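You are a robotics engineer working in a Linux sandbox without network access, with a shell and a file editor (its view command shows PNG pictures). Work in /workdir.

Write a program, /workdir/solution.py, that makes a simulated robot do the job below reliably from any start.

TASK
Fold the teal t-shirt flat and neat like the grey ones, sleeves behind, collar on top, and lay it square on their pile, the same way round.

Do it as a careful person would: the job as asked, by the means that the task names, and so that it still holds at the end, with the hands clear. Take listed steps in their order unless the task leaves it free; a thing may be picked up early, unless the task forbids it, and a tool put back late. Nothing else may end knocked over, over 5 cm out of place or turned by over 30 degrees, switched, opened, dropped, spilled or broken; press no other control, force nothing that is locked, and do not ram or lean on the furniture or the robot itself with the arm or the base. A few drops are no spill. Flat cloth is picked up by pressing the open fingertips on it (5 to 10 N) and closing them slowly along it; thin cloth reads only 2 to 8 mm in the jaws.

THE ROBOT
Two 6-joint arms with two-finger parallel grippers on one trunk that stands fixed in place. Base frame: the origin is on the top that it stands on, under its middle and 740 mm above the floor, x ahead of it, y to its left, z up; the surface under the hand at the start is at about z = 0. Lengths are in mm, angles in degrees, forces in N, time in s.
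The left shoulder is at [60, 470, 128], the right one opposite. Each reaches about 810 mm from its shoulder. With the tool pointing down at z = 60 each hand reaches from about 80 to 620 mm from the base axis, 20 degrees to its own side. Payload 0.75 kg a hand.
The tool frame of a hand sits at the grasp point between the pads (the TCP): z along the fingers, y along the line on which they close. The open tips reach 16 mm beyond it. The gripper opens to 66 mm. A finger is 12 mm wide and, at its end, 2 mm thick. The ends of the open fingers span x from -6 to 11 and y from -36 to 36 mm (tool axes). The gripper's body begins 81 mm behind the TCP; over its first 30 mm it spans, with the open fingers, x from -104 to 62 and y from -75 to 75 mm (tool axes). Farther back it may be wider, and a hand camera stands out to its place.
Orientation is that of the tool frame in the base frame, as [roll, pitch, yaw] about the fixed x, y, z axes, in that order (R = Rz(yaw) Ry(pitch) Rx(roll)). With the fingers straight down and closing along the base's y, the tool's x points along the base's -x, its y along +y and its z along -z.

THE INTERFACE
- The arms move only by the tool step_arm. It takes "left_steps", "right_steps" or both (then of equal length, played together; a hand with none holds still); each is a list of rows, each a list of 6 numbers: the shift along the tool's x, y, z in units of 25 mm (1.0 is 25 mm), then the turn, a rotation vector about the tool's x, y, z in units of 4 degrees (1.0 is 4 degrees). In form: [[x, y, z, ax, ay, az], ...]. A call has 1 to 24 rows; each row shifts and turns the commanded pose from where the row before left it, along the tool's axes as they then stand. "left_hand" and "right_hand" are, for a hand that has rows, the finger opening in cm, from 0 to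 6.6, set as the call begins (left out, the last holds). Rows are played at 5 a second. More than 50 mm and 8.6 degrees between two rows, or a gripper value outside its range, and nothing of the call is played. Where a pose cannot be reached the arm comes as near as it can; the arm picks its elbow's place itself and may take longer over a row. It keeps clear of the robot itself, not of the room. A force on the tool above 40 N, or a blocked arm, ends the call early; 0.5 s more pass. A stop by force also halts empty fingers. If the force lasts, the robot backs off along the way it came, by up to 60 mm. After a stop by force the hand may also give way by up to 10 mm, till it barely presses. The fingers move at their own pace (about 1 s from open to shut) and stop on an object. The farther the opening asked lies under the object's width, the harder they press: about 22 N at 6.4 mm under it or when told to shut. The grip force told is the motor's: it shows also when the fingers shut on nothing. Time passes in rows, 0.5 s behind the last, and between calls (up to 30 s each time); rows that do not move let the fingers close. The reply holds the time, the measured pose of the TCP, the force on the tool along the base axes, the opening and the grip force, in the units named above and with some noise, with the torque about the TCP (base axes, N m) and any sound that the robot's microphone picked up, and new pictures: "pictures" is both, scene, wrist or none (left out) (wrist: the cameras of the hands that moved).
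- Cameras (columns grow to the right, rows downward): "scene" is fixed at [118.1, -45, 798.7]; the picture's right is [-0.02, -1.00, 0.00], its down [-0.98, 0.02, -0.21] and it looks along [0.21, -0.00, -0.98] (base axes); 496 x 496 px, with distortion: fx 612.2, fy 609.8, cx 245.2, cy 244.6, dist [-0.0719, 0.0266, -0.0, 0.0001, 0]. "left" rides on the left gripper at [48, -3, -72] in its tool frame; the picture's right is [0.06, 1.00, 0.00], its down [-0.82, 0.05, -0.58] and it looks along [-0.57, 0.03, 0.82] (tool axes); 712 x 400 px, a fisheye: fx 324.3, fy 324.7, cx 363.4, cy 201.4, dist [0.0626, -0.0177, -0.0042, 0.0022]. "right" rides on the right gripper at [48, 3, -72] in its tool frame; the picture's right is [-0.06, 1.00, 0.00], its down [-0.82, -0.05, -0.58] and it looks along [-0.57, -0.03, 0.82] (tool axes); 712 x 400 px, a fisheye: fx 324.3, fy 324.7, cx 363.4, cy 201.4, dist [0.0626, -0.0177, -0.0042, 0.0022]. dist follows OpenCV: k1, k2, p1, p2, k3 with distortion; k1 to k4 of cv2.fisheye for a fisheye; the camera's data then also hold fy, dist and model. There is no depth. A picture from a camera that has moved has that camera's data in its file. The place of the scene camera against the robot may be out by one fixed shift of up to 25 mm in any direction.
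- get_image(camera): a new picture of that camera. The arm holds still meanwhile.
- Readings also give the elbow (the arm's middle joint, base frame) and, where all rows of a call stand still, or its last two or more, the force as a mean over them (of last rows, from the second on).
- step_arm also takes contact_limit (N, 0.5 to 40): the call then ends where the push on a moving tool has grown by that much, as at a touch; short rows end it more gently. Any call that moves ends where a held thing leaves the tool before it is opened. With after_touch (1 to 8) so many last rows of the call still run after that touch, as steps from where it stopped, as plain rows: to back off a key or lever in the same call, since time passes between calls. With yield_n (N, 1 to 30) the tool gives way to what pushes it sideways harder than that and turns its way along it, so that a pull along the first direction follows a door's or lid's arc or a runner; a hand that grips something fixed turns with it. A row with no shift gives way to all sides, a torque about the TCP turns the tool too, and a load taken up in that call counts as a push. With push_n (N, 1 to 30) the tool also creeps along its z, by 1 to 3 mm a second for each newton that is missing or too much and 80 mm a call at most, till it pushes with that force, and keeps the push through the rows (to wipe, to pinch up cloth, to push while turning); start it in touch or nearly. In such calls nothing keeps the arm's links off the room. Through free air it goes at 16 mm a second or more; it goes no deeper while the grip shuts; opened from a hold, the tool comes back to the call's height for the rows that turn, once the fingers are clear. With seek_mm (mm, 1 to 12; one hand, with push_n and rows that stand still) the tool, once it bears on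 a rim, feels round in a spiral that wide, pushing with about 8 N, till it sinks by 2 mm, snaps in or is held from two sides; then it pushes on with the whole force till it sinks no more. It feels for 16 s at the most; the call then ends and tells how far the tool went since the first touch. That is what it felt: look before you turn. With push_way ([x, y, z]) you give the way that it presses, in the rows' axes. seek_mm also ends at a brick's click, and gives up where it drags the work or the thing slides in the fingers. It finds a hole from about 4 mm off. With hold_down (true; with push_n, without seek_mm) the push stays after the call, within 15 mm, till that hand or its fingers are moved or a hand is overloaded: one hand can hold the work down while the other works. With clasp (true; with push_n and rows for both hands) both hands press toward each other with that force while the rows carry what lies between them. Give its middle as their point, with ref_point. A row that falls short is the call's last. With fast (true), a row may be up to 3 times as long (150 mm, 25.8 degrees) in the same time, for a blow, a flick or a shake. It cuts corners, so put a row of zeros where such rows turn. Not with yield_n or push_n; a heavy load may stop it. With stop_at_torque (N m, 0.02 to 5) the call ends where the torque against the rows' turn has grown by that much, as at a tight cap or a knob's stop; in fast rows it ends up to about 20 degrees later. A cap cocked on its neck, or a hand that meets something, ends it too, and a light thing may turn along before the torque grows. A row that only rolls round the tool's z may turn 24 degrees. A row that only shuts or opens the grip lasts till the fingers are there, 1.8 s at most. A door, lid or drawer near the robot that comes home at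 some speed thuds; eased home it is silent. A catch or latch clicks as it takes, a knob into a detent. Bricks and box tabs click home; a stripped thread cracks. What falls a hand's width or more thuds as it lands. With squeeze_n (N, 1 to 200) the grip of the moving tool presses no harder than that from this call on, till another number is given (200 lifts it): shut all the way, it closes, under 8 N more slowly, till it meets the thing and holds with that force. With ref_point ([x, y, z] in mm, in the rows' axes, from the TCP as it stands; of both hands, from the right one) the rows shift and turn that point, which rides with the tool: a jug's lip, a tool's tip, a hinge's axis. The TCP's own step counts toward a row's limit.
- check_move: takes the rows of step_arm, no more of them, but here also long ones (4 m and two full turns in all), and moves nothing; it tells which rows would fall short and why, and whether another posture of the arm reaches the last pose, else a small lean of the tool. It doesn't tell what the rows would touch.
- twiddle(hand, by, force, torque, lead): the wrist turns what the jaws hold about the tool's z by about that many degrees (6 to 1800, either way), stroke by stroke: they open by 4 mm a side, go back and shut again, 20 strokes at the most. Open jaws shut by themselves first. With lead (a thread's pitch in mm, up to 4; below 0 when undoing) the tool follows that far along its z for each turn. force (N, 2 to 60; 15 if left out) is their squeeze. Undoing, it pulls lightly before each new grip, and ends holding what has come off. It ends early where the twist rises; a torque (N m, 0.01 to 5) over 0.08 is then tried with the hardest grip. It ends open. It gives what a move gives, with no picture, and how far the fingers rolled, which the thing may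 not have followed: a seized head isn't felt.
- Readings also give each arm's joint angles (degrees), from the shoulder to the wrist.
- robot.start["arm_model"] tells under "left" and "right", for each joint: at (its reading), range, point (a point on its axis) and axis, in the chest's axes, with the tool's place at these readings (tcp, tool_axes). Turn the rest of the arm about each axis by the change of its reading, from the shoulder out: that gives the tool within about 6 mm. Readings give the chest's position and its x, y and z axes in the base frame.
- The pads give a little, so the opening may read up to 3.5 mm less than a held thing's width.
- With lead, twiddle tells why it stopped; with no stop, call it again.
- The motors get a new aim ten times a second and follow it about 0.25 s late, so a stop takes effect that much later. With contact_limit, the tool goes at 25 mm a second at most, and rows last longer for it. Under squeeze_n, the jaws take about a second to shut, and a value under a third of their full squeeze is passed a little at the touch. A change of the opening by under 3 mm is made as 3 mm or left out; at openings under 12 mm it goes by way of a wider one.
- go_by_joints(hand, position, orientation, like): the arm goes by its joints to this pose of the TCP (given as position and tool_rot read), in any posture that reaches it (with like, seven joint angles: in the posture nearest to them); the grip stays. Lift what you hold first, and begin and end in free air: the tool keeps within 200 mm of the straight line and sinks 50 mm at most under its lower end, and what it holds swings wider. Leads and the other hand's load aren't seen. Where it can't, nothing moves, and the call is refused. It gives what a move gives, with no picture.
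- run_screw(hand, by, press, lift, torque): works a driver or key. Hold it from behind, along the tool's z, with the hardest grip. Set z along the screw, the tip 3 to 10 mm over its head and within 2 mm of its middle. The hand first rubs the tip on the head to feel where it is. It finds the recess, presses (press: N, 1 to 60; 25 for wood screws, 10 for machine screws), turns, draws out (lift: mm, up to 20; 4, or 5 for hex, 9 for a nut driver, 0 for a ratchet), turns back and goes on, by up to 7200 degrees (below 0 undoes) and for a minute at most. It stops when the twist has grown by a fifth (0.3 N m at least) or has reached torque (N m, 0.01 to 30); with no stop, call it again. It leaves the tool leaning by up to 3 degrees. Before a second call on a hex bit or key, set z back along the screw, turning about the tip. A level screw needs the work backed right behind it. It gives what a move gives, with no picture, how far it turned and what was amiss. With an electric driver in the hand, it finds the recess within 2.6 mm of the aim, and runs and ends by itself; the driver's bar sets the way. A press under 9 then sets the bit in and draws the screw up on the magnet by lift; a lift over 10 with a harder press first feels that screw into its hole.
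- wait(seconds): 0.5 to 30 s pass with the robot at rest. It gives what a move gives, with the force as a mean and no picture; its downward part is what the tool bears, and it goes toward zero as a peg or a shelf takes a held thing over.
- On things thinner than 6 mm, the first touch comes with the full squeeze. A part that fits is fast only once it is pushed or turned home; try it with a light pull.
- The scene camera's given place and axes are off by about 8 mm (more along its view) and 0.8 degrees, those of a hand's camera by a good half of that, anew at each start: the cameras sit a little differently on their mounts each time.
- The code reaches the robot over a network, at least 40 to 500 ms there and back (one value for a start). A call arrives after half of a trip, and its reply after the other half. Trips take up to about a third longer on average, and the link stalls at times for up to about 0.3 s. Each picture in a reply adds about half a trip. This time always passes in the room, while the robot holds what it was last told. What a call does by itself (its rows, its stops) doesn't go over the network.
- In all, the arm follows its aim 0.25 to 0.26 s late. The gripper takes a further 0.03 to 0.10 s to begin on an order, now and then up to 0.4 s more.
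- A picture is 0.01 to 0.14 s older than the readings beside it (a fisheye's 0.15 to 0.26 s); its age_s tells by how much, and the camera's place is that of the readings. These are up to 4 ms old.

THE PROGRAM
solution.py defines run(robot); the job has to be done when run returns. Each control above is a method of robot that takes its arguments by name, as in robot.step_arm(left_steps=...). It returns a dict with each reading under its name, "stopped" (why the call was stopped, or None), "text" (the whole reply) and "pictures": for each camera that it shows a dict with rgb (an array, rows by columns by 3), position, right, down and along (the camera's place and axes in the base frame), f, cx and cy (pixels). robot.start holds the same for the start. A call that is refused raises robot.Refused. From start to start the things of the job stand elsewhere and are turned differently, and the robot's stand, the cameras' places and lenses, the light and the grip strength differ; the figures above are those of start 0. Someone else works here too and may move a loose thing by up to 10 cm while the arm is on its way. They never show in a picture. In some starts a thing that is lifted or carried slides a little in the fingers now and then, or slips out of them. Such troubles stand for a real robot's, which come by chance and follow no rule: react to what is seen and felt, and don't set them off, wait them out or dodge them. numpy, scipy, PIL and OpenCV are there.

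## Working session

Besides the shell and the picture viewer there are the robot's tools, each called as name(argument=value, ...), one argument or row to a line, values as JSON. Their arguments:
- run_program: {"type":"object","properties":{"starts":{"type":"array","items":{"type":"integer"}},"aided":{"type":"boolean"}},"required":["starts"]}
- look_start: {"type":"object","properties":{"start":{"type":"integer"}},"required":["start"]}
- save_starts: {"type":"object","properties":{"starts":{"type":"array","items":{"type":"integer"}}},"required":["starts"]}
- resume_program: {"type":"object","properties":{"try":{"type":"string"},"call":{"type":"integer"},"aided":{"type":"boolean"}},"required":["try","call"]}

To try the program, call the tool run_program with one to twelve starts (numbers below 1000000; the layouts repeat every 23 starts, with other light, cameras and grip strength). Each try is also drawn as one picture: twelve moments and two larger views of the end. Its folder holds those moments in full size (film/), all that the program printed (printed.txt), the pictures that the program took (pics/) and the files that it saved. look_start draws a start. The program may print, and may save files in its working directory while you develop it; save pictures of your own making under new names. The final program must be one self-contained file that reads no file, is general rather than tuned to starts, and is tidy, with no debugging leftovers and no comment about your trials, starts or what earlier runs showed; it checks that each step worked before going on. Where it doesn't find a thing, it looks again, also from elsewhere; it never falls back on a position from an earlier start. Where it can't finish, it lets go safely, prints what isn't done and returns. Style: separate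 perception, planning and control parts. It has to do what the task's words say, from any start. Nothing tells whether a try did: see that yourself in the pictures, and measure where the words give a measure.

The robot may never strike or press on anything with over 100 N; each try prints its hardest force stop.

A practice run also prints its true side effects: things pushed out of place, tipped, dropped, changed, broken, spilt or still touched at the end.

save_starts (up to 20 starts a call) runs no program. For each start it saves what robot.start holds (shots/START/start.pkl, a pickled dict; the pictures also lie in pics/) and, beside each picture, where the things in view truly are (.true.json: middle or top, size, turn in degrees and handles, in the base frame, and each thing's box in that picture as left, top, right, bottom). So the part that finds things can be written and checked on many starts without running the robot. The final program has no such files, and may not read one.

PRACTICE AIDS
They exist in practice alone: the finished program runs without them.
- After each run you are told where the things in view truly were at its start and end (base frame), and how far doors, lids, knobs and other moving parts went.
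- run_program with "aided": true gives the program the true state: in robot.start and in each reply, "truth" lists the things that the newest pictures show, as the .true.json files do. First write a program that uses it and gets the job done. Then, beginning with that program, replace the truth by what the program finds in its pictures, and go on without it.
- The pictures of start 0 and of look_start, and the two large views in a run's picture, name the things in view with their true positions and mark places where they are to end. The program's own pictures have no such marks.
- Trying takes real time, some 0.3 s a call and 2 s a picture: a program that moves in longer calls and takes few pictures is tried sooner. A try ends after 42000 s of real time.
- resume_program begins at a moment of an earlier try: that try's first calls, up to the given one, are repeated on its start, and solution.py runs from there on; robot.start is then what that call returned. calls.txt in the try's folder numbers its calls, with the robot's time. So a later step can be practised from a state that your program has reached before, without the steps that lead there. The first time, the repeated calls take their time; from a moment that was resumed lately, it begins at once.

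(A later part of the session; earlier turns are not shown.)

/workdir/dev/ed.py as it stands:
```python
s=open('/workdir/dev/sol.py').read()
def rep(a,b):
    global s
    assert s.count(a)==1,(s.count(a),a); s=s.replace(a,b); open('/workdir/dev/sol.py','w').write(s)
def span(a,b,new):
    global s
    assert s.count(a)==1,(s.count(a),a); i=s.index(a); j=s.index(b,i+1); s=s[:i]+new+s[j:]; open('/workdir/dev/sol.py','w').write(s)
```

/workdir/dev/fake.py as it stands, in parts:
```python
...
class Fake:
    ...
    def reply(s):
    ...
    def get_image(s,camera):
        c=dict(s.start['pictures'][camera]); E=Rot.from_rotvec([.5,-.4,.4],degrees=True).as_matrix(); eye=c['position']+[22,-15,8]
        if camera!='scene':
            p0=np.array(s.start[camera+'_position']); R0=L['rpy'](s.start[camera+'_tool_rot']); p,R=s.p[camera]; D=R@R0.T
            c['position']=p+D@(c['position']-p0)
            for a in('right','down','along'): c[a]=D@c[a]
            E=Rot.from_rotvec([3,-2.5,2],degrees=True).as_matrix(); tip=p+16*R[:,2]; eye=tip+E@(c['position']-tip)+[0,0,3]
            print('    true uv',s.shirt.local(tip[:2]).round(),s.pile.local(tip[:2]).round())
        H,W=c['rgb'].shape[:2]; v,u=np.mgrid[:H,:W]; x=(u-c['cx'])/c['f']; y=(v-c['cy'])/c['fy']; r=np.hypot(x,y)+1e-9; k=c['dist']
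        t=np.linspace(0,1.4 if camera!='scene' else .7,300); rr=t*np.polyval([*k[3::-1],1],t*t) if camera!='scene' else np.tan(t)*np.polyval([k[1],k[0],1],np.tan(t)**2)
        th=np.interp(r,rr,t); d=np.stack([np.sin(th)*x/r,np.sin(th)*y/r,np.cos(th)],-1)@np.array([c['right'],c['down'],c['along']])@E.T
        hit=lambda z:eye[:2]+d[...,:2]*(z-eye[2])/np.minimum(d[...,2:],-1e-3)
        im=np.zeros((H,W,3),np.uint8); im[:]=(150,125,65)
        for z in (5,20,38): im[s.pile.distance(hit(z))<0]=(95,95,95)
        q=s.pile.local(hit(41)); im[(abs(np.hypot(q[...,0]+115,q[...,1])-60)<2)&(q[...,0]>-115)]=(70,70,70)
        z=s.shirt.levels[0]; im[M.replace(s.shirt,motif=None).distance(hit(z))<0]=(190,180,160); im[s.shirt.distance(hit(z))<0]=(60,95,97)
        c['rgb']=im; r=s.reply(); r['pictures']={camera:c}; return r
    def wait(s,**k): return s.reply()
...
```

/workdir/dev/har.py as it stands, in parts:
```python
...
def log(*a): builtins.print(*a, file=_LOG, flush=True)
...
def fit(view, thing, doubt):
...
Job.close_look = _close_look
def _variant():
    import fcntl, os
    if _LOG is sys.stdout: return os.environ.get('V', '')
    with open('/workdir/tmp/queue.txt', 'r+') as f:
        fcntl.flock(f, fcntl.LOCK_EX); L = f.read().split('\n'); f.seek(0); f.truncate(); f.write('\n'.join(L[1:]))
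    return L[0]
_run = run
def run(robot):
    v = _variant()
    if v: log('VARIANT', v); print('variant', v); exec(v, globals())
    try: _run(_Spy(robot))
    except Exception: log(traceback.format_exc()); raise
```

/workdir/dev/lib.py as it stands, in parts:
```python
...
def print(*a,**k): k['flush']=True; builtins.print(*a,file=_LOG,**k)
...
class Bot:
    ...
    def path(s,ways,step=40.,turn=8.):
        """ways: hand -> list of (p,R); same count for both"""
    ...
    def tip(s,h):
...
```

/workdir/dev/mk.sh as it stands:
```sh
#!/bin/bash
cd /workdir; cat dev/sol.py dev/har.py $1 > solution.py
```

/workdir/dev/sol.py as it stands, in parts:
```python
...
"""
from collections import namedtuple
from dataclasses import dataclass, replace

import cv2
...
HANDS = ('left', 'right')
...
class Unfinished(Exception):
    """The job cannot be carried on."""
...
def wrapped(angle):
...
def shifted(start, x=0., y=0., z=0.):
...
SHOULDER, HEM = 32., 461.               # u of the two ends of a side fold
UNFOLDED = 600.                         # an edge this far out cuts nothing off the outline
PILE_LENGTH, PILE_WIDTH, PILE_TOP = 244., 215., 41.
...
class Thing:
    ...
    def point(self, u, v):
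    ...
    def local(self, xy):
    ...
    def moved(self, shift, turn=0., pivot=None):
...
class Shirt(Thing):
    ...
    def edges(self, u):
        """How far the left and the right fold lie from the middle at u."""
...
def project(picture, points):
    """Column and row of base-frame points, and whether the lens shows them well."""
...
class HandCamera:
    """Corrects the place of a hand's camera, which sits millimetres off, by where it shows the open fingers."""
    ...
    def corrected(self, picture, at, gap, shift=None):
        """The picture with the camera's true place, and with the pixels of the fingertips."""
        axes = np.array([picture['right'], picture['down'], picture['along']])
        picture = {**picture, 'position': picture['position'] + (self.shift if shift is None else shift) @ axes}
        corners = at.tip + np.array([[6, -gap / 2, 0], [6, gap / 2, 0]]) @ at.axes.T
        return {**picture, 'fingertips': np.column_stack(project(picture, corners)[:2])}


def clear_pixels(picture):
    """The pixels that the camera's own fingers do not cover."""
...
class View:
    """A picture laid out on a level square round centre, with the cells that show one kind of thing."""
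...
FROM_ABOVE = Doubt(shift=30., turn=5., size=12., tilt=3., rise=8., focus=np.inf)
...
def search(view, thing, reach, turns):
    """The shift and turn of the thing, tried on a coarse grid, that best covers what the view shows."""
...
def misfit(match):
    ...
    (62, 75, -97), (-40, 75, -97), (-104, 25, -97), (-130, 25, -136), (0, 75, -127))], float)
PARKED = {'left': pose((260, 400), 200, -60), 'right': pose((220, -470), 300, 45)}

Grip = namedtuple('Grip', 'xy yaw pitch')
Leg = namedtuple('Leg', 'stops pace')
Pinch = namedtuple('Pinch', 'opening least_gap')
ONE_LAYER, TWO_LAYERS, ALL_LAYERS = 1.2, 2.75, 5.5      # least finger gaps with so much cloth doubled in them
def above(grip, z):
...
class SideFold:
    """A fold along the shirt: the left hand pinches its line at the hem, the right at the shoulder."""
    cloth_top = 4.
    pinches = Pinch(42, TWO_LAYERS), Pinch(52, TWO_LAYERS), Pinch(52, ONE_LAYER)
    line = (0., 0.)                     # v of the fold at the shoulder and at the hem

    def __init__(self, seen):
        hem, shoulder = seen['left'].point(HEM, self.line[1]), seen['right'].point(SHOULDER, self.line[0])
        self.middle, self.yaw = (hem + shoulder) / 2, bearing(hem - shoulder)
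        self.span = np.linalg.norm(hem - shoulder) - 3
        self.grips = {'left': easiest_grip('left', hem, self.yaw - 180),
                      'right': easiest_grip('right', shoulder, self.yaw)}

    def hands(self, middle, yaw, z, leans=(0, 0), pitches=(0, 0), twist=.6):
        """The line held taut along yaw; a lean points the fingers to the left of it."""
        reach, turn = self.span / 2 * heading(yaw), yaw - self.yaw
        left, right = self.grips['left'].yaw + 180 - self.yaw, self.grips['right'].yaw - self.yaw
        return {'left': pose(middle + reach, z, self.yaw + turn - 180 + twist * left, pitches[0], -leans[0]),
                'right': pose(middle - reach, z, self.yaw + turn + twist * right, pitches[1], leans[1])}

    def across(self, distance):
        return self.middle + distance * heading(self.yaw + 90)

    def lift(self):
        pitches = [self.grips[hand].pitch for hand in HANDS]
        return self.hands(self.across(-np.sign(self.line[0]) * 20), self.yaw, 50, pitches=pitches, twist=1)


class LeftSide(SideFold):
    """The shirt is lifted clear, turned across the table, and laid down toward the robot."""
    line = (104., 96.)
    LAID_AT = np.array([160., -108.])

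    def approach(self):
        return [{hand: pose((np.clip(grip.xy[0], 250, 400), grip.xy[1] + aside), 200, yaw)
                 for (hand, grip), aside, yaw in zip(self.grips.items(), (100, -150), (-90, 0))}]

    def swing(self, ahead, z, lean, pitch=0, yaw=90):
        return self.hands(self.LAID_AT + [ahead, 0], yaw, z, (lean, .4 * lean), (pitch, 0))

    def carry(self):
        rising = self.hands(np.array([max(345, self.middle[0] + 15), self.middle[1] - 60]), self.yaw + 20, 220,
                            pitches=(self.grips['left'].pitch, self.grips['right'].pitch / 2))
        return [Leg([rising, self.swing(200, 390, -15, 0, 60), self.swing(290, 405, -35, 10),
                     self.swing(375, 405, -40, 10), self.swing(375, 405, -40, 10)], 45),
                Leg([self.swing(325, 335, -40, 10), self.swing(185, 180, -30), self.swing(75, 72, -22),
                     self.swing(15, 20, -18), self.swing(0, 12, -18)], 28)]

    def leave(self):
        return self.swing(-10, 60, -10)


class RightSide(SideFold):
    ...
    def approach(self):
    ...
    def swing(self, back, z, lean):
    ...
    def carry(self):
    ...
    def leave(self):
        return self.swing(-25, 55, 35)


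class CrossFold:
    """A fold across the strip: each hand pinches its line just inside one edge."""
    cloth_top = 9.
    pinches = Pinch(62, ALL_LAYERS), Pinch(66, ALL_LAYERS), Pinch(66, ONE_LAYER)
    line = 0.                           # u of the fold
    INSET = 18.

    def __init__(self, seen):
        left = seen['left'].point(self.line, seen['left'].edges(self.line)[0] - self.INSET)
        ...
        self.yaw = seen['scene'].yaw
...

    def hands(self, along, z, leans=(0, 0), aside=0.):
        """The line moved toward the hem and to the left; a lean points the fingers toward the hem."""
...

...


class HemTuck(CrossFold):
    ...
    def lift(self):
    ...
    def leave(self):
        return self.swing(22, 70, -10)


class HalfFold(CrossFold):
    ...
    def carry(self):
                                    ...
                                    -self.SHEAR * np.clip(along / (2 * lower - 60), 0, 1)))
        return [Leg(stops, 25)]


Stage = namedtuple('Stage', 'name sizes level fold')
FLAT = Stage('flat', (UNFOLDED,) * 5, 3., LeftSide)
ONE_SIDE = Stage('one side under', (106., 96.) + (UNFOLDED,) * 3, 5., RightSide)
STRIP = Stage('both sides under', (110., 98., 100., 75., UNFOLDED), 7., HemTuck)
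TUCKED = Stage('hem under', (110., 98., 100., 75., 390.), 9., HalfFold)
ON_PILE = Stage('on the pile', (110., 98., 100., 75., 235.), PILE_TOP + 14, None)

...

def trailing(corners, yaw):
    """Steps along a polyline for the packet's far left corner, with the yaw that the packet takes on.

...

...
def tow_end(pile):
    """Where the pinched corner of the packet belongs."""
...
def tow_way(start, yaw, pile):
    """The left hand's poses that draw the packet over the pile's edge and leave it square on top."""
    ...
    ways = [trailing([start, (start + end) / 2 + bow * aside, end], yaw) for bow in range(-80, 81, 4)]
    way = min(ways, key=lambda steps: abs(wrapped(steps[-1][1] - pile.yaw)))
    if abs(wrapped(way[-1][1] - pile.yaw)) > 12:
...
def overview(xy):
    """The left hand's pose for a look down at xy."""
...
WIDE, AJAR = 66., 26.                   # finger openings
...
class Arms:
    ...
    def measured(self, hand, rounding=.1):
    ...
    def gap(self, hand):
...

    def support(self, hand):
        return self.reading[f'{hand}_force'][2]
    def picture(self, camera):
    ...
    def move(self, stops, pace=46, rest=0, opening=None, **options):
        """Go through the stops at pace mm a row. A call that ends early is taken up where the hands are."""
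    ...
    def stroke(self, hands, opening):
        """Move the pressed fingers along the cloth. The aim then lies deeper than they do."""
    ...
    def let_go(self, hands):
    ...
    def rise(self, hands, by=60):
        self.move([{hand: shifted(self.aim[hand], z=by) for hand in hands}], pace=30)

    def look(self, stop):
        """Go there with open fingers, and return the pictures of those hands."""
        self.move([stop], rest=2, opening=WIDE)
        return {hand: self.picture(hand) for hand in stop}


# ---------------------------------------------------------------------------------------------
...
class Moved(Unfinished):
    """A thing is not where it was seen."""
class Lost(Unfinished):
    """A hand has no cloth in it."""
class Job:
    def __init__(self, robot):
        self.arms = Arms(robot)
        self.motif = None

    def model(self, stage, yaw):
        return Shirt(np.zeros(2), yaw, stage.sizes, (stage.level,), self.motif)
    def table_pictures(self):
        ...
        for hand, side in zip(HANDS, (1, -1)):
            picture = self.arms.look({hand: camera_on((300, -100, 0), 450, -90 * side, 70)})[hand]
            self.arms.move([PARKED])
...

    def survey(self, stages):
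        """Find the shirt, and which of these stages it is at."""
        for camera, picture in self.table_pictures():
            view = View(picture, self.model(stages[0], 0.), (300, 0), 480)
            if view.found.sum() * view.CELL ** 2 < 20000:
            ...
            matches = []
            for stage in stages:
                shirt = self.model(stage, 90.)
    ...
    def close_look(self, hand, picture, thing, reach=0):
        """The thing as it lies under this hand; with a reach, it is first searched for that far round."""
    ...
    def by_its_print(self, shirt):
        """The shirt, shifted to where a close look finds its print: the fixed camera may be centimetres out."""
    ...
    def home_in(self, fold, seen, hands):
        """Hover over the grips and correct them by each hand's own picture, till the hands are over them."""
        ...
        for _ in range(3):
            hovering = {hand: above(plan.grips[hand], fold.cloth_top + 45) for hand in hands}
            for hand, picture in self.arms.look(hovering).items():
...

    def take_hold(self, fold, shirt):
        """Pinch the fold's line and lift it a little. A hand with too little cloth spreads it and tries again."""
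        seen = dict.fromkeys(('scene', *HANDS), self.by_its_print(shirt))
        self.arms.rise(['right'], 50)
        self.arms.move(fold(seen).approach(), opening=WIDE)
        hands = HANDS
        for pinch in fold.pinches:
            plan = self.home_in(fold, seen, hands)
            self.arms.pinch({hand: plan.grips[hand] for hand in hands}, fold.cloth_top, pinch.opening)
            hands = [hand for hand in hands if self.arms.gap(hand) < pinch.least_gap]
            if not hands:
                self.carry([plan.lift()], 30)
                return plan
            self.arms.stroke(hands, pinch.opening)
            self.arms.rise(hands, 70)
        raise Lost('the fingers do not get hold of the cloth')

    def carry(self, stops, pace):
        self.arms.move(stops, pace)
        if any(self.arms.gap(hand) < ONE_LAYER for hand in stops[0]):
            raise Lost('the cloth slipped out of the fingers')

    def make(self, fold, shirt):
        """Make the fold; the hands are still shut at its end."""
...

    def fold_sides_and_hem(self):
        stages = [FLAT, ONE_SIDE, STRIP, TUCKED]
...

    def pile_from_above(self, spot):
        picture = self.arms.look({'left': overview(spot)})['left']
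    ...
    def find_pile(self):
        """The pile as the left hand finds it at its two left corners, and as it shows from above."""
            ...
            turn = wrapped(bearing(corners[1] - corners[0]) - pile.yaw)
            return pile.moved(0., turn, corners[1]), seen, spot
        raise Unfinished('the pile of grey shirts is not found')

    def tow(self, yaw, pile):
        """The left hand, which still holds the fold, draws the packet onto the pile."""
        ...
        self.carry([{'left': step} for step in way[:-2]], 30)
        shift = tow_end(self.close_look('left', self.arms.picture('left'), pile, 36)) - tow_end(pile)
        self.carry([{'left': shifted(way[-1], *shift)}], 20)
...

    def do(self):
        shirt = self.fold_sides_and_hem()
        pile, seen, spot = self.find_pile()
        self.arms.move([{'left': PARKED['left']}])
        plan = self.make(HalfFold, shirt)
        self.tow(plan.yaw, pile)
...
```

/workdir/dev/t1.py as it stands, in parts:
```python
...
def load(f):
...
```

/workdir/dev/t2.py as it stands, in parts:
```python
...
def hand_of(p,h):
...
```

View /workdir/tmp/o.png

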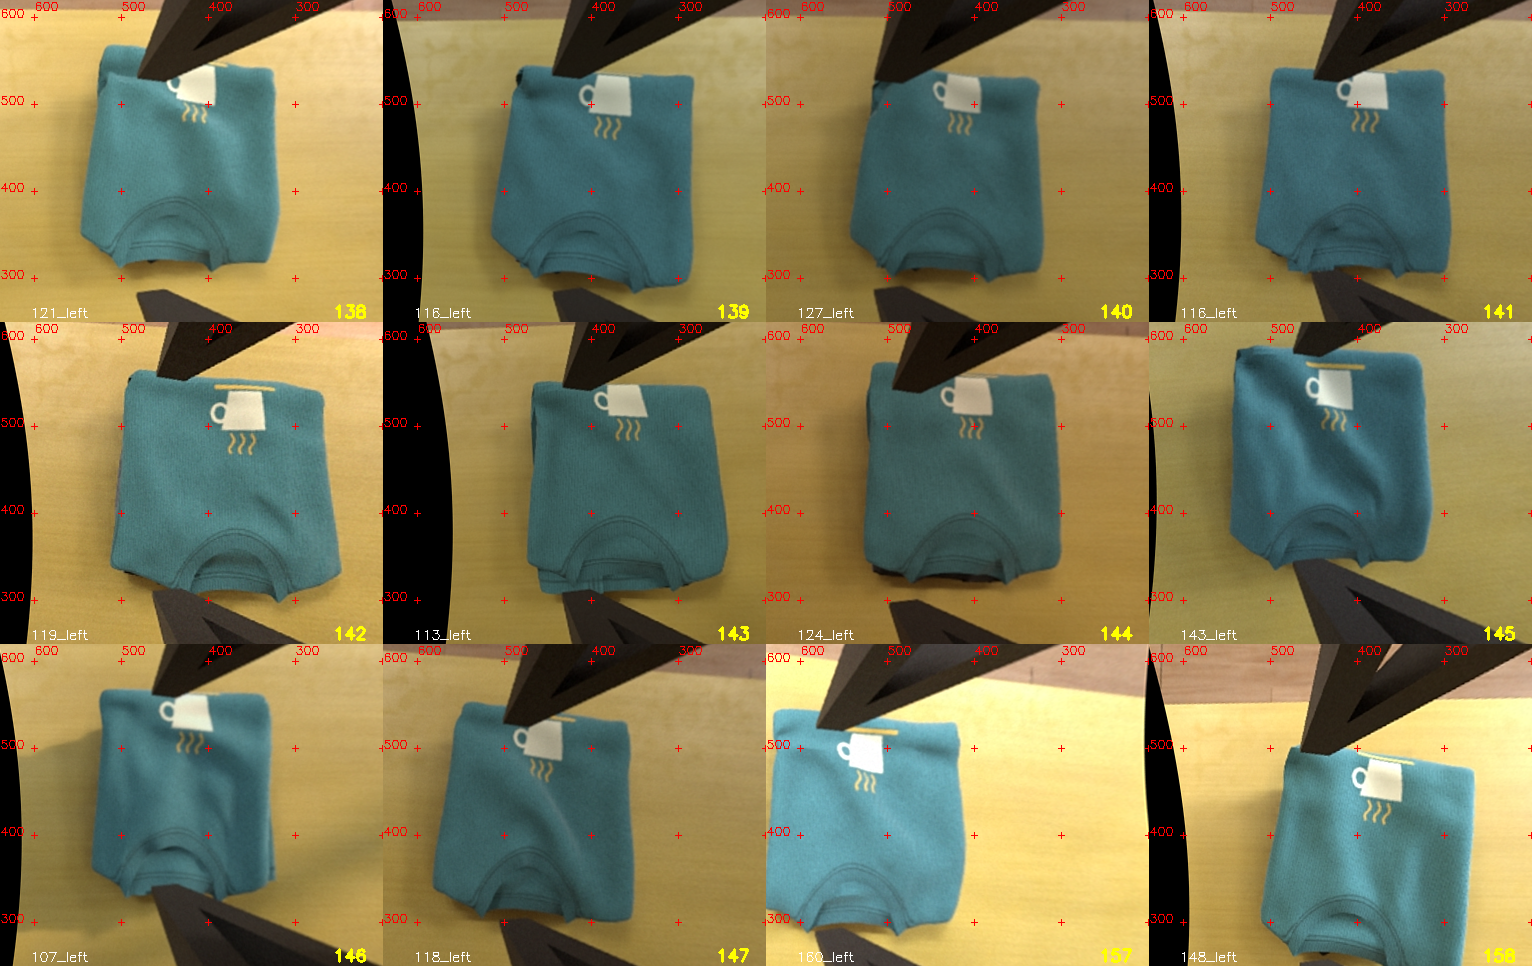

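```bash
cd /workdir && PYTHONPATH=dev python3 - <<'EOF'
from ed import *
rep("np.array([[6, -gap / 2, 0], [6, gap / 2, 0]])","np.array([[11, -gap / 2, 0], [11, gap / 2, 0]])")
rep("line = (104., 96.)","line = (100., 96.)")
rep("ONE_SIDE = Stage('one side under', (106., 96.)","ONE_SIDE = Stage('one side under', (104., 96.)")
rep("Stage('both sides under', (110., 98., 100., 75., UNFOLDED)","Stage('both sides under', (108., 99., 102., 78., UNFOLDED)")
rep("Stage('hem under', (110., 98., 100., 75., 390.)","Stage('hem under', (108., 102., 104., 78., 388.)")
rep("Stage('on the pile', (110., 98., 100., 75., 235.)","Stage('on the pile', (108., 102., 104., 78., 228.)")
rep("""    def look(self, stop):
        \"\"\"Go there with open fingers, and return the pictures of those hands.\"\"\"
        self.move([stop], rest=2, opening=WIDE)
        return {hand: self.picture(hand) for hand in stop}

""","")
rep("""for hand in hands}], pace=30)


# ----""","""for hand in hands}], pace=30)


# ----""")
rep("""        self.motif = None

""","""        self.cameras = {}
        self.motif = None

    def hand_picture(self, hand):
        \"\"\"A picture from this hand, with its camera's place corrected by the first one that it took.\"\"\"
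        shot = self.arms.picture(hand), self.arms.measured(hand), self.arms.gap(hand)
        if hand not in self.cameras:
            self.cameras[hand] = HandCamera(*shot)
        return self.cameras[hand].corrected(*shot)

    def look(self, stop):
        \"\"\"Go there with open fingers, and return the pictures of those hands.\"\"\"
        self.arms.move([stop], rest=2, opening=WIDE)
        return {hand: self.hand_picture(hand) for hand in stop}

""")
import ed
ed.s=ed.s.replace("self.arms.look(","self.look(")
rep("self.close_look('left', self.arms.picture('left'), pile, 36)","self.close_look('left', self.hand_picture('left'), pile, 36)")
rep("fold.cloth_top + 45","fold.cloth_top + 38")
span("    def take_hold(self, fold, shirt):","    def carry(self, stops, pace):",'''    def take_hold(self, fold, shirt):
        """Pinch the fold's line and lift it a little. A hand that gets too little cloth, or loses it, tries again."""
        seen = dict.fromkeys(('scene', *HANDS), self.by_its_print(shirt))
        self.arms.rise(['right'], 50)
        self.arms.move(fold(seen).approach(), opening=WIDE)
        empty = HANDS
        for pinch in fold.pinches:
            plan = self.home_in(fold, seen, empty)
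            self.arms.pinch({hand: plan.grips[hand] for hand in empty}, fold.cloth_top, pinch.opening)
            empty = [hand for hand in empty if self.arms.gap(hand) < pinch.least_gap]
            if empty:
                self.arms.stroke(empty, pinch.opening)
            else:
                self.arms.move([plan.lift()], pace=30)
                empty = [hand for hand in HANDS if not self.arms.holds(hand)]
                if not empty:
                    return plan
                self.arms.move([{hand: above(plan.grips[hand], fold.cloth_top + (50 if hand in empty else 8))
                                 for hand in HANDS}], pace=20)
            self.arms.rise(empty, 70)
        raise Lost('the fingers do not get hold of the cloth')

''')
rep("if any(self.arms.gap(hand) < ONE_LAYER for hand in stops[0]):","if not all(self.arms.holds(hand) for hand in stops[0]):")
rep("""    def support(self, hand):""","""    def holds(self, hand):
        return ONE_LAYER <= self.gap(hand) < AJAR / 2

    def support(self, hand):""")
rep("Pinch(42, TWO_LAYERS), Pinch(52, TWO_LAYERS), Pinch(52, ONE_LAYER)","Pinch(42, TWO_LAYERS), Pinch(52, TWO_LAYERS), Pinch(52, ONE_LAYER), Pinch(60, ONE_LAYER)")
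rep("Pinch(62, ALL_LAYERS), Pinch(66, ALL_LAYERS), Pinch(66, ONE_LAYER)","Pinch(62, ALL_LAYERS), Pinch(66, ALL_LAYERS), Pinch(66, ONE_LAYER), Pinch(66, ONE_LAYER)")
rep("""abs(wrapped(steps[-1][1] - pile.yaw)))""","""abs(wrapped(steps[-1][1] - pile.yaw - 1)))""")
rep("""    def do(self):
""","""    def do(self):
        self.look(dict(self.arms.aim))
""")
EOF
sed -n '/def rise/,/^class Moved/p' dev/sol.py
grep -h "carry\|tow/" runs/04[5-7]_*/log.txt | grep -o "gap=[0-9.]*" | sort | uniq -c | sort -t= -k2 -n | head -60 | tr '\n' ' '
```

```text
    def rise(self, hands, by=60):
        self.move([{hand: shifted(self.aim[hand], z=by) for hand in hands}], pace=30)


# ---------------------------------------------------------------------------------------------
# The job
# ---------------------------------------------------------------------------------------------

class Moved(Unfinished):
      1 gap=0.0       2 gap=1.7       7 gap=1.9       3 gap=2.0       6 gap=2.2       4 gap=2.5       6 gap=2.6       8 gap=2.7       6 gap=2.8      14 gap=2.9      15 gap=3.0      22 gap=3.1      22 gap=3.2       6 gap=3.3      18 gap=3.4      16 gap=3.5      25 gap=3.6       2 gap=3.7      24 gap=3.8      14 gap=3.9      15 gap=4.0       7 gap=4.1      14 gap=4.2      13 gap=4.3       3 gap=4.4       6 gap=4.5      12 gap=4.6       7 gap=4.7       5 gap=4.8       6 gap=5.0       5 gap=5.1       4 gap=5.2       7 gap=5.3       5 gap=5.4       5 gap=5.5       7 gap=5.6       7 gap=5.7      13 gap=5.8       3 gap=5.9      19 gap=6.0      10 gap=6.1      25 gap=6.2      10 gap=6.3      21 gap=6.4       4 gap=6.5       8 gap=6.6      12 gap=6.7      11 gap=6.8       4 gap=6.9      15 gap=7.0       4 gap=7.1      10 gap=7.2       5 gap=7.3       1 gap=7.4       5 gap=7.5       4 gap=7.6       2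 gap=7.8       1 gap=25.4       5 gap=25.5       4 gap=25.6 
```

```bash
cd /workdir && cat > dev/t3.py <<'EOF'
import sys,glob,re,numpy as np,cv2
sys.path.insert(0,'/workdir/dev'); from sol import *; from t1 import load; from t2 import hand_of
I=[]
for d in sorted(glob.glob('/workdir/runs/047_*'))[:6]:
    F=sorted(glob.glob(f'{d}/pics/*_left.png')); p=load(F[0]); c=HandCamera(p,hand_of(p,'left'),66)
    L=open(d+'/log.txt').read().split('\n'); n=[int(re.match(r'\[(\d+)',l)[1]) for l in L if 'tow/picture' in l][0]
    g=float([re.search(r'gap=(\S+)',l)[1] for l in L if l.startswith(f'[{n-1}]')][0])
    R=sorted(glob.glob(f'{d}/pics/*_right.png')); pr=load(R[0]); cr=HandCamera(pr,hand_of(pr,'right'),66)
    f=min(F,key=lambda f:abs(int(f.split('/')[-1][:3])-n)); print(n,f,g,c.shift.round(1))
    for f,cam,h,gap in((F[2],c,'left',66),(F[-3],c,'left',g),(R[3],cr,'right',66)):
        p=load(f); q=cam.corrected(p,hand_of(p,h),gap); m=clear_pixels(q)>0
        im=np.clip(p['rgb'][:,:,::-1]*1.3,0,255).astype(np.uint8).copy(); im[m&~ndimage.binary_erosion(m,iterations=2)]=(0,0,255); I.append(cv2.resize(im,None,fx=.5,fy=.5,interpolation=cv2.INTER_AREA))
cv2.imwrite('/workdir/tmp/o.png',np.vstack([np.hstack(I[i:i+3]) for i in range(0,15,3)]))
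EOF
python3 dev/t3.py
```

```text
91 /workdir/runs/047_start138/pics/090_left.png 6.4 [ 3.8 -9.4  1.3]
90 /workdir/runs/047_start139/pics/085_left.png 4.7 [ 2.9 -3.9  4.1]
96 /workdir/runs/047_start140/pics/099_left.png 3.9 [3.2 1.6 2.4]
90 /workdir/runs/047_start141/pics/085_left.png 6.9 [ 3.2 -2.3 -5.6]
93 /workdir/runs/047_start142/pics/088_left.png 6.0 [-1.1 -0.8  3.9]
84 /workdir/runs/047_start143/pics/084_left.png 6.6 [2.9 3.5 2.6]
```

View /workdir/tmp/o.png

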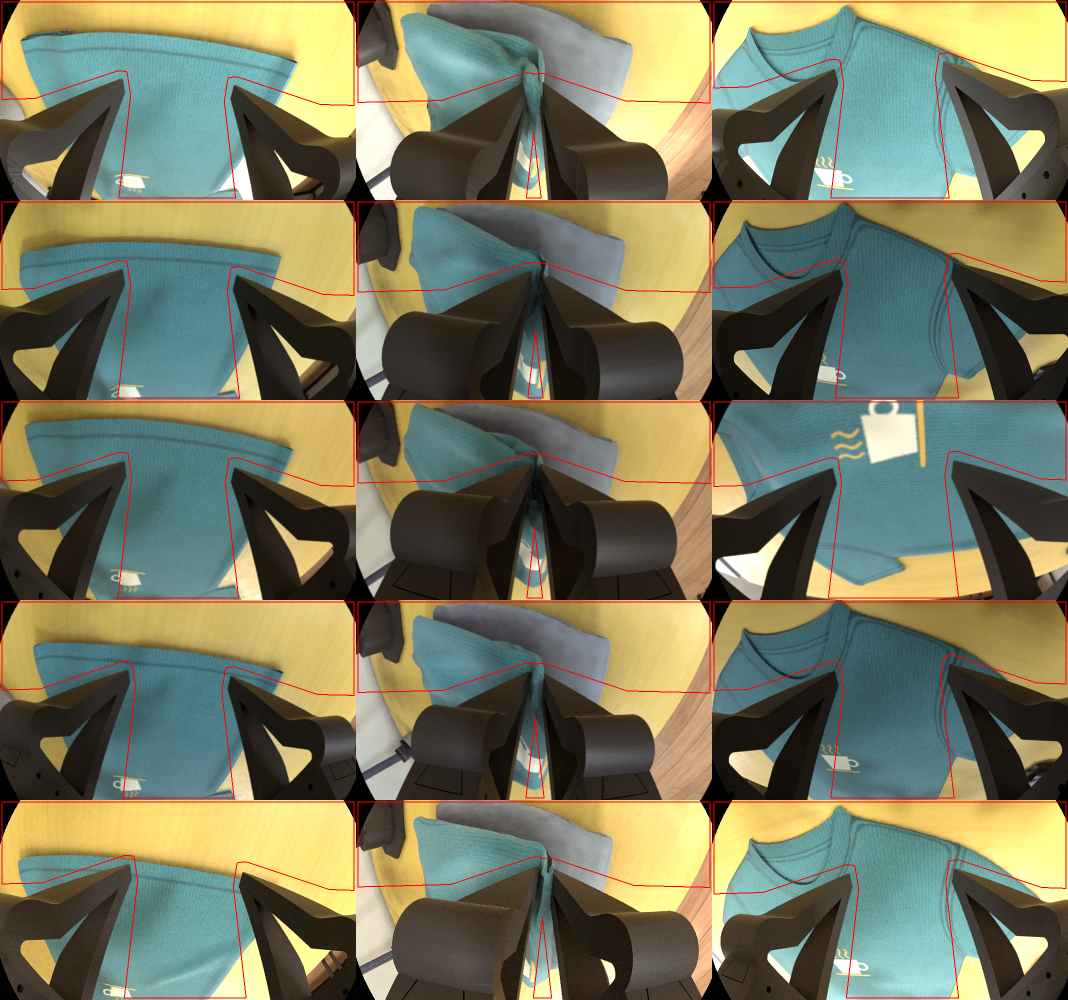

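```bash
cd /workdir && PYTHONPATH=dev python3 - <<'EOF'
from ed import *
span("    def fold_sides_and_hem(self):","    def pile_from_above(self, spot):","")
span("    def tow(self, yaw, pile):","def run(robot):",'''    def pile_shift(self, pile):
        """How far the pile's corner, seen past the cloth in the left hand, lies from where it was found."""
        picture = self.hand_picture('left')
        for reach in (36, 108):
            with suppress(Moved):
                return tow_end(self.close_look('left', picture, pile, reach)) - tow_end(pile)
        return np.zeros(2)

    def tow(self, yaw, pile):
        """The left hand, which holds the packet's corner, draws it onto the pile. Returns how far the pile gave way."""
        way = tow_way(self.arms.measured('left').tip[:2], yaw, pile)
        self.carry([{'left': step} for step in way[:-2]], 30)
        shift = self.pile_shift(pile)
        self.arms.move([{'left': shifted(way[-1], *shift)}], pace=20)
        self.arms.let_go(['left'])
        self.arms.move([{'left': shifted(self.arms.aim['left'], x=10, z=70)}], pace=30)
        return shift

    def inspect(self, pile, spot):
        """Compare the packet with the pile as that showed from the same place."""
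        picture = self.look({'left': overview(spot)})['left']
        packet = self.model(ON_PILE, pile.yaw)
        packet = packet.moved(pile.xy - packet.point(ON_PILE.sizes[4] / 2, 0))
        view = View(picture, packet, pile.xy, 240)
        if not view.found.any():
            raise Unfinished('the shirt is not seen on the pile')
        match = fit(view, search(view, packet, 100, range(-30, 31, 6)), FROM_ABOVE)
        if misfit(match) > .05:
            raise Unfinished('the shirt lies on the pile, but is not folded square')
        if (offset := edge_offset(match.thing, pile)) > NEAT:
            raise Unfinished(f"the shirt lies on the pile, but {offset:.0f} mm off the pile's edge")

    def withdraw(self):
        """Set down what is held, let go and draw the hands clear."""
        lowered = {hand: shifted(aim, z=PILE_TOP + 25 - aim.tip[2]) for hand, aim in self.arms.aim.items()
                   if self.arms.holds(hand) and aim.tip[2] > PILE_TOP + 25}
        if lowered:
            with suppress(Blocked):
                self.arms.move([lowered], pace=25)
        self.arms.let_go(HANDS)
        self.arms.rise(HANDS)

    def fold(self):
        """Make each fold that the pictures show to be due. After the last one the left hand keeps its hold."""
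        for _ in range(10):
            stage, shirt = self.survey()
            try:
                if stage is TUCKED:
                    self.pile = self.find_pile()
                plan = self.make(stage.fold, shirt)
                leaving = plan.leave()
                self.arms.let_go(leaving[0])
                self.arms.move(leaving)
                if stage is TUCKED:
                    return plan.yaw
            except (Moved, Lost, Blocked):
                self.withdraw()
        raise Unfinished('the folds do not hold')

    def do(self):
        self.look(dict(self.arms.aim))
        yaw = self.fold()
        shift = self.tow(yaw, self.pile.near)
        self.inspect(self.pile.from_above.moved(shift), self.pile.spot)


''')
rep("        self.motif = None\n","        self.motif = self.pile = None\n")
rep("from collections import namedtuple\n","from collections import namedtuple\nfrom contextlib import suppress\n")
rep("""            return pile.moved(0., turn, corners[1]), seen, spot""","""            self.arms.move([{'left': PARKED['left']}])
            return Sighting(pile.moved(0., turn, corners[1]), seen, spot)""")
rep("class Moved(Unfinished):","Sighting = namedtuple('Sighting', 'near from_above spot')\n\n\nclass Moved(Unfinished):")
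rep("return self.swing(-10, 60, -10)","return [self.swing(-10, 60, -10)]")
rep("return self.swing(-25, 55, 35)","return [self.swing(-25, 55, 35)]")
rep("return self.swing(22, 70, -10)","return [self.swing(22, 70, -10)]")
rep("""        return [Leg(stops, 25)]
""","""        return [Leg(stops, 25)]

    def leave(self):
        return [{'right': shifted(self.carry()[-1].stops[-1]['right'], y=-10, z=60)}, {'right': PARKED['right']}]
""")
rep("""    def survey(self, stages):
        \"\"\"Find the shirt, and which of these stages it is at.\"\"\"""","""    def survey(self):
        \"\"\"Find the shirt, and which stage it is at.\"\"\"""")
rep("self.model(stages[0], 0.)","self.model(FLAT, 0.)")
rep("for stage in stages:","for stage in (FLAT, ONE_SIDE, STRIP, TUCKED):")
rep("""def trailing(corners, yaw):""",'''def edge_offset(packet, pile):
    """The most by which a side of the packet lies off that side of the pile."""
    corners = [(u, side * v) for u in (SHOULDER, packet.sizes[4]) for side, v in zip((1, -1), packet.edges(u))]
    corners = pile.local(np.array([packet.point(u, v) for u, v in corners + [(-12, 0)]]))
    half = np.array([PILE_LENGTH, PILE_WIDTH]) / 2
    return np.abs([corners.max(0) - half, corners.min(0) + half]).max()


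def trailing(corners, yaw):''')
rep("""Grip = namedtuple(""","""NEAT = 25.                              # how far the packet's edges may lie from the pile's

Grip = namedtuple(""")
rep("""300, 45)}

NEAT""","""300, 45)}
NEAT""")
EOF
python3 - <<'EOF'
s=open('/workdir/dev/fake.py').read()
s=s.replace("eye=tip+E@(c['position']-tip)+[0,0,3]","cs=R@np.array([4,-5,3]); eye=tip+E@(c['position']+cs-tip)+[0,0,3]")
s=s.replace("        c['rgb']=im; r=s.reply()","""        if camera!='scene':
            g=s.gap[camera]; T=np.column_stack(M.project({**c,'position':c['position']+cs},tip+np.array([[11,-g/2,0],[11,g/2,0]])@R.T)[:2])
            for t,sd in zip(T,(-1,1)): cv2.fillPoly(im,[(t+np.array(M.FINGER_END+[(40,300),(400,300),(400,70),(170,70)])*[sd,1]).astype(np.int32)],(30,28,28))
        c['rgb']=im; r=s.reply()""")
open('/workdir/dev/fake.py','w').write(s)
s=open('/workdir/dev/har.py').read()
s=s.replace("def _variant():","""_eo = edge_offset
def edge_offset(packet, pile):
    e = _eo(packet, pile); log(f'    OFFSET {e:.0f} neck {pile.local(packet.xy).round()} yaw {wrapped(packet.yaw - pile.yaw):.1f}'); return e
_hc = HandCamera.__init__
def _hc_init(self, *a): _hc(self, *a); log('    CAMERA', self.shift.round(1))
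HandCamera.__init__ = _hc_init
def _variant():""")
open('/workdir/dev/har.py','w').write(s)
EOF
dev/mk.sh; S=22 MISS=0 python3 dev/fake.py 2>&1 | grep -v "^\[" | cut -c1-170 | grep -v "FIT.*mis=0.[1-9]\|FIT.*mis=[1-9]"
```

```text
    true uv [281. 188.] [-117. -233.]
    CAMERA [-4.5 -5.3  0.2]
    true uv [ 256. -133.] [ -91. -555.]
    CAMERA [-4.9 -4.8  0.7]
    FIT 1 Shirt xy=[47. 45.] yaw=9.8 sizes=[600, 600, 600, 600, 600] spill=0 lack=2027 area=188669 mis=0.011
    true uv [190.  10.] [-178. -424.]
    FIT 5 Shirt xy=[72. 36.] yaw=9.4 sizes=[600, 600, 600, 600, 600] spill=0 lack=0 area=24975 mis=0.000
    NEAR right tip at uv=[192.  13.] expected [216.  -1.]
    true uv [214.  -4.] [-152. -434.]
    FIT 6 Shirt xy=[73. 38.] yaw=9.3 sizes=[600, 600, 600, 600, 600] spill=0 lack=0 area=25006 mis=0.000
    NEAR right tip at uv=[215.  -1.] expected [216.  -1.]
    true uv [461.  91.] [  76. -301.]
    true uv [32. 98.] [-348. -362.]
    FIT 7 Shirt xy=[68. 48.] yaw=8.0 sizes=[600, 600, 600, 600, 600] spill=0 lack=0 area=16940 mis=0.000
    NEAR left tip at uv=[462.  97.] expected [461.  96.]
    FIT 8 Shirt xy=[69. 36.] yaw=8.2 sizes=[600, 600, 600, 600, 600] spill=0 lack=0 area=16481 mis=0.000
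    NEAR right tip at uv=[ 33. 100.] expected [ 32. 100.]
WARN  r j5 29 j6 118 j7 -50..88 clear 129 pole 63
    FIT 10 Shirt xy=[ 221. -341.] yaw=91.6 sizes=[104, 97, 600, 600, 600] spill=0 lack=0 area=102555 mis=0.000
    FIT 11 Shirt xy=[ 251. -344.] yaw=91.5 sizes=[138, 131, 137, 130, 600] spill=5072 lack=1645 area=97434 mis=0.069
    true uv [211.  12.] [-211. -642.]
    FIT 13 Shirt xy=[ 244. -349.] yaw=91.4 sizes=[104, 97, 600, 600, 600] spill=0 lack=0 area=25744 mis=0.000
    NEAR right tip at uv=[212.   9.] expected [203. -15.]
    true uv [202. -12.] [-187. -650.]
    FIT 14 Shirt xy=[ 244. -348.] yaw=91.2 sizes=[104, 97, 600, 600, 600] spill=0 lack=0 area=25700 mis=0.000
    NEAR right tip at uv=[203. -15.] expected [203. -15.]
    true uv [460. -77.] [-126. -391.]
    true uv [  28. -105.] [ -90. -822.]
    FIT 15 Shirt xy=[ 236. -348.] yaw=90.6 sizes=[104, 97, 600, 600, 600] spill=0 lack=0 area=18778 mis=0.000
    NEAR left tip at uv=[462. -80.] expected [461. -78.]
    FIT 16 Shirt xy=[ 246. -347.] yaw=89.8 sizes=[104, 97, 600, 600, 600] spill=0 lack=0 area=17852 mis=0.000
    NEAR right tip at uv=[  31. -108.] expected [  30. -110.]
    FIT 19 Shirt xy=[ 234. -341.] yaw=91.6 sizes=[109, 101, 101, 76, 600] spill=0 lack=0 area=64742 mis=0.000
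    FIT 20 Shirt xy=[ 224. -284.] yaw=91.5 sizes=[104, 96, 94, 68, 423] spill=947 lack=1721 area=64505 mis=0.041
    true uv [214.  17.] [-204. -640.]
    FIT 21 Shirt xy=[ 258. -349.] yaw=91.7 sizes=[109, 101, 100, 75, 600] spill=0 lack=0 area=23798 mis=0.000
    NEAR right tip at uv=[214.  14.] expected [206.  -9.]
    true uv [205.  -6.] [-181. -648.]
    FIT 22 Shirt xy=[ 255. -348.] yaw=91.1 sizes=[109, 101, 99, 75, 600] spill=0 lack=0 area=21092 mis=0.000
    NEAR right tip at uv=[206. -10.] expected [206.  -9.]
WARN  l j5 19 j6 87 j7 -23..93 clear 175 pole 34
WARN  l j5 20 j6 66 j7 95..95 clear 132 pole 34
    true uv [385.  87.] [-276. -469.]
    true uv [384. -60.] [-130. -468.]
    FIT 23 Shirt xy=[ 252. -354.] yaw=90.7 sizes=[109, 99, 101, 75, 600] spill=0 lack=0 area=19865 mis=0.000
    NEAR left tip at uv=[389.  85.] expected [385.  84.]
    FIT 24 Shirt xy=[ 256. -351.] yaw=91.4 sizes=[109, 101, 101, 76, 600] spill=0 lack=0 area=14420 mis=0.000
    NEAR right tip at uv=[388. -62.] expected [385. -63.]
WARN  l j5 21 j6 65 j7 96..97 clear 105 pole 33
WARN  l j5 22 j6 62 j7 98..98 clear 86 pole 33
WARN  l j5 22 j6 60 j7 98..98 clear 86 pole 33
WARN  l j5 22 j6 60 j7 98..98 clear 86 pole 33
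WARN  l j5 22 j6 60 j7 98..98 clear 86 pole 33
WARN  l j5 22 j6 60 j7 98..98 clear 86 pole 33
WARN  l j5 21 j6 69 j7 95..97 clear 107 pole 26
WARN  l j5 29 j6 65 j7 97..112 clear 130 pole 26
WARN  l j5 34 j6 35 j7 115..117 clear 64 pole 26 r j5 15 j6 118 j7 59..66 clear 112 pole 184
    FIT 27 Shirt xy=[ 239. -416.] yaw=93.0 sizes=[111, 103, 105, 82, 600] spill=479 lack=2102 area=53719 mis=0.048
    FIT 28 Shirt xy=[ 232. -317.] yaw=92.8 sizes=[108, 101, 101, 76, 383] spill=0 lack=0 area=52747 mis=0.000
    true uv [ 844. -189.] [-24.  17.]
    FIT 29 Pile xy=[417. 492.] yaw=-1.0 sizes=[] spill=0 lack=0 area=53048 mis=0.000
    true uv [ 896. -188.] [-26.  69.]
    FIT 30 Pile xy=[415. 492.] yaw=-0.9 sizes=[] spill=0 lack=0 area=53649 mis=0.000
    true uv [ 907. -106.] [-108.   78.]
    FIT 31 Pile xy=[424. 501.] yaw=-1.2 sizes=[] spill=0 lack=0 area=12060 mis=0.000
    NEAR left tip at uv=[-105.   81.] expected [-96.  90.]
    true uv [ 901. -319.] [105.  79.]
    FIT 32 Pile xy=[424. 508.] yaw=-1.1 sizes=[] spill=0 lack=0 area=14868 mis=0.000
    NEAR left tip at uv=[108.  83.] expected [108.  90.]
    true uv [218.  18.] [-209. -615.]
    FIT 33 Shirt xy=[ 258. -329.] yaw=92.9 sizes=[108, 101, 100, 75, 383] spill=0 lack=0 area=23882 mis=0.000
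    NEAR right tip at uv=[219.  15.] expected [205. -10.]
    true uv [205.  -7.] [-183. -628.]
    FIT 34 Shirt xy=[ 259. -328.] yaw=93.0 sizes=[108, 101, 99, 75, 383] spill=0 lack=0 area=20956 mis=0.000
    NEAR right tip at uv=[205.  -9.] expected [205. -10.]
WARN  l j5 16 j6 88 j7 -24..91 clear 167 pole 26
WARN  l j5 15 j6 87 j7 89..89 clear 133 pole 28
    true uv [228.  93.] [-284. -608.]
    true uv [228. -70.] [-120. -603.]
    FIT 35 Shirt xy=[ 256. -331.] yaw=92.3 sizes=[108, 100, 101, 76, 382] spill=0 lack=0 area=18180 mis=0.000
    NEAR left tip at uv=[230.  90.] expected [228.  91.]
    FIT 36 Shirt xy=[ 259. -329.] yaw=92.6 sizes=[108, 101, 101, 76, 382] spill=0 lack=0 area=15615 mis=0.000
    NEAR right tip at uv=[229. -72.] expected [228. -73.]
WARN  l j5 15 j6 88 j7 89..89 clear 111 pole 29
WARN  l j5 15 j6 87 j7 89..89 clear 92 pole 31
WARN  l j5 15 j6 85 j7 89..89 clear 92 pole 32
WARN  l j5 15 j6 85 j7 89..89 clear 92 pole 32
WARN  l j5 15 j6 85 j7 89..89 clear 92 pole 32
WARN  l j5 15 j6 85 j7 89..89 clear 92 pole 32
WARN  l j5 15 j6 88 j7 89..89 clear 114 pole 30
WARN  l j5 20 j6 89 j7 88..94 clear 90 pole 31
    true uv [ 898. -292.] [77. 74.]
    FIT 37 Pile xy=[426. 507.] yaw=-0.3 sizes=[] spill=0 lack=0 area=10238 mis=0.000
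    NEAR left tip at uv=[80. 77.] expected [80. 78.]
    true uv [87. 69.] [-25.  69.]
    FIT 38 Shirt xy=[305. 493.] yaw=-0.0 sizes=[110, 98, 104, 79, 225] spill=0 lack=0 area=43366 mis=0.000
    OFFSET 6 neck [-110.   -2.] yaw 0.9
The shirt is folded and lies on the pile.
```

```bash
cd /workdir && S=5 MISS=.25 python3 dev/fake.py 2>&1 | grep "^\[\|^The\|^Not\|Trace\|Error" | cut -c1-60 | awk '{printf "%s ", $2} END {print $0}' | sed 's/hand_picture\/picture//g; s/take_hold/th/g' | fold -w 220; : > tmp/queue.txt; cp dev/sol.py dev/sol_048.py
```

```text
look   survey/table_pictures table_pictures/picture by_its_print/look  by_its_print/look  th/rise make/th home_in/look   th/pinch pinch/settle th/pinch th/pinch th/pinch pinch/stroke th/stroke th/rise home_in/look  th/pi
nch pinch/settle th/pinch th/pinch th/pinch pinch/stroke make/th make/carry make/carry fold/let_go fold survey/table_pictures table_pictures/picture by_its_print/look  by_its_print/look  th/rise make/th home_in/look   th
/pinch pinch/settle th/pinch th/pinch th/pinch pinch/stroke make/th make/carry fold/let_go fold survey/table_pictures table_pictures/picture by_its_print/look  by_its_print/look  th/rise make/th home_in/look   th/pinch p
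inch/settle th/pinch th/pinch th/pinch pinch/stroke make/th make/carry make/carry fold/let_go fold survey/table_pictures table_pictures/picture pile_from_above/look  pile_from_above/look  find_pile/look  find_pile/look  
find_pile/rise fold/find_pile by_its_print/look  by_its_print/look  th/rise make/th home_in/look   th/pinch pinch/settle th/pinch th/pinch th/pinch pinch/stroke make/th make/carry fold/let_go fold fold tow/carry  tow tow
/let_go tow inspect/look  shirt The shirt is folded and lies on the pile.
```

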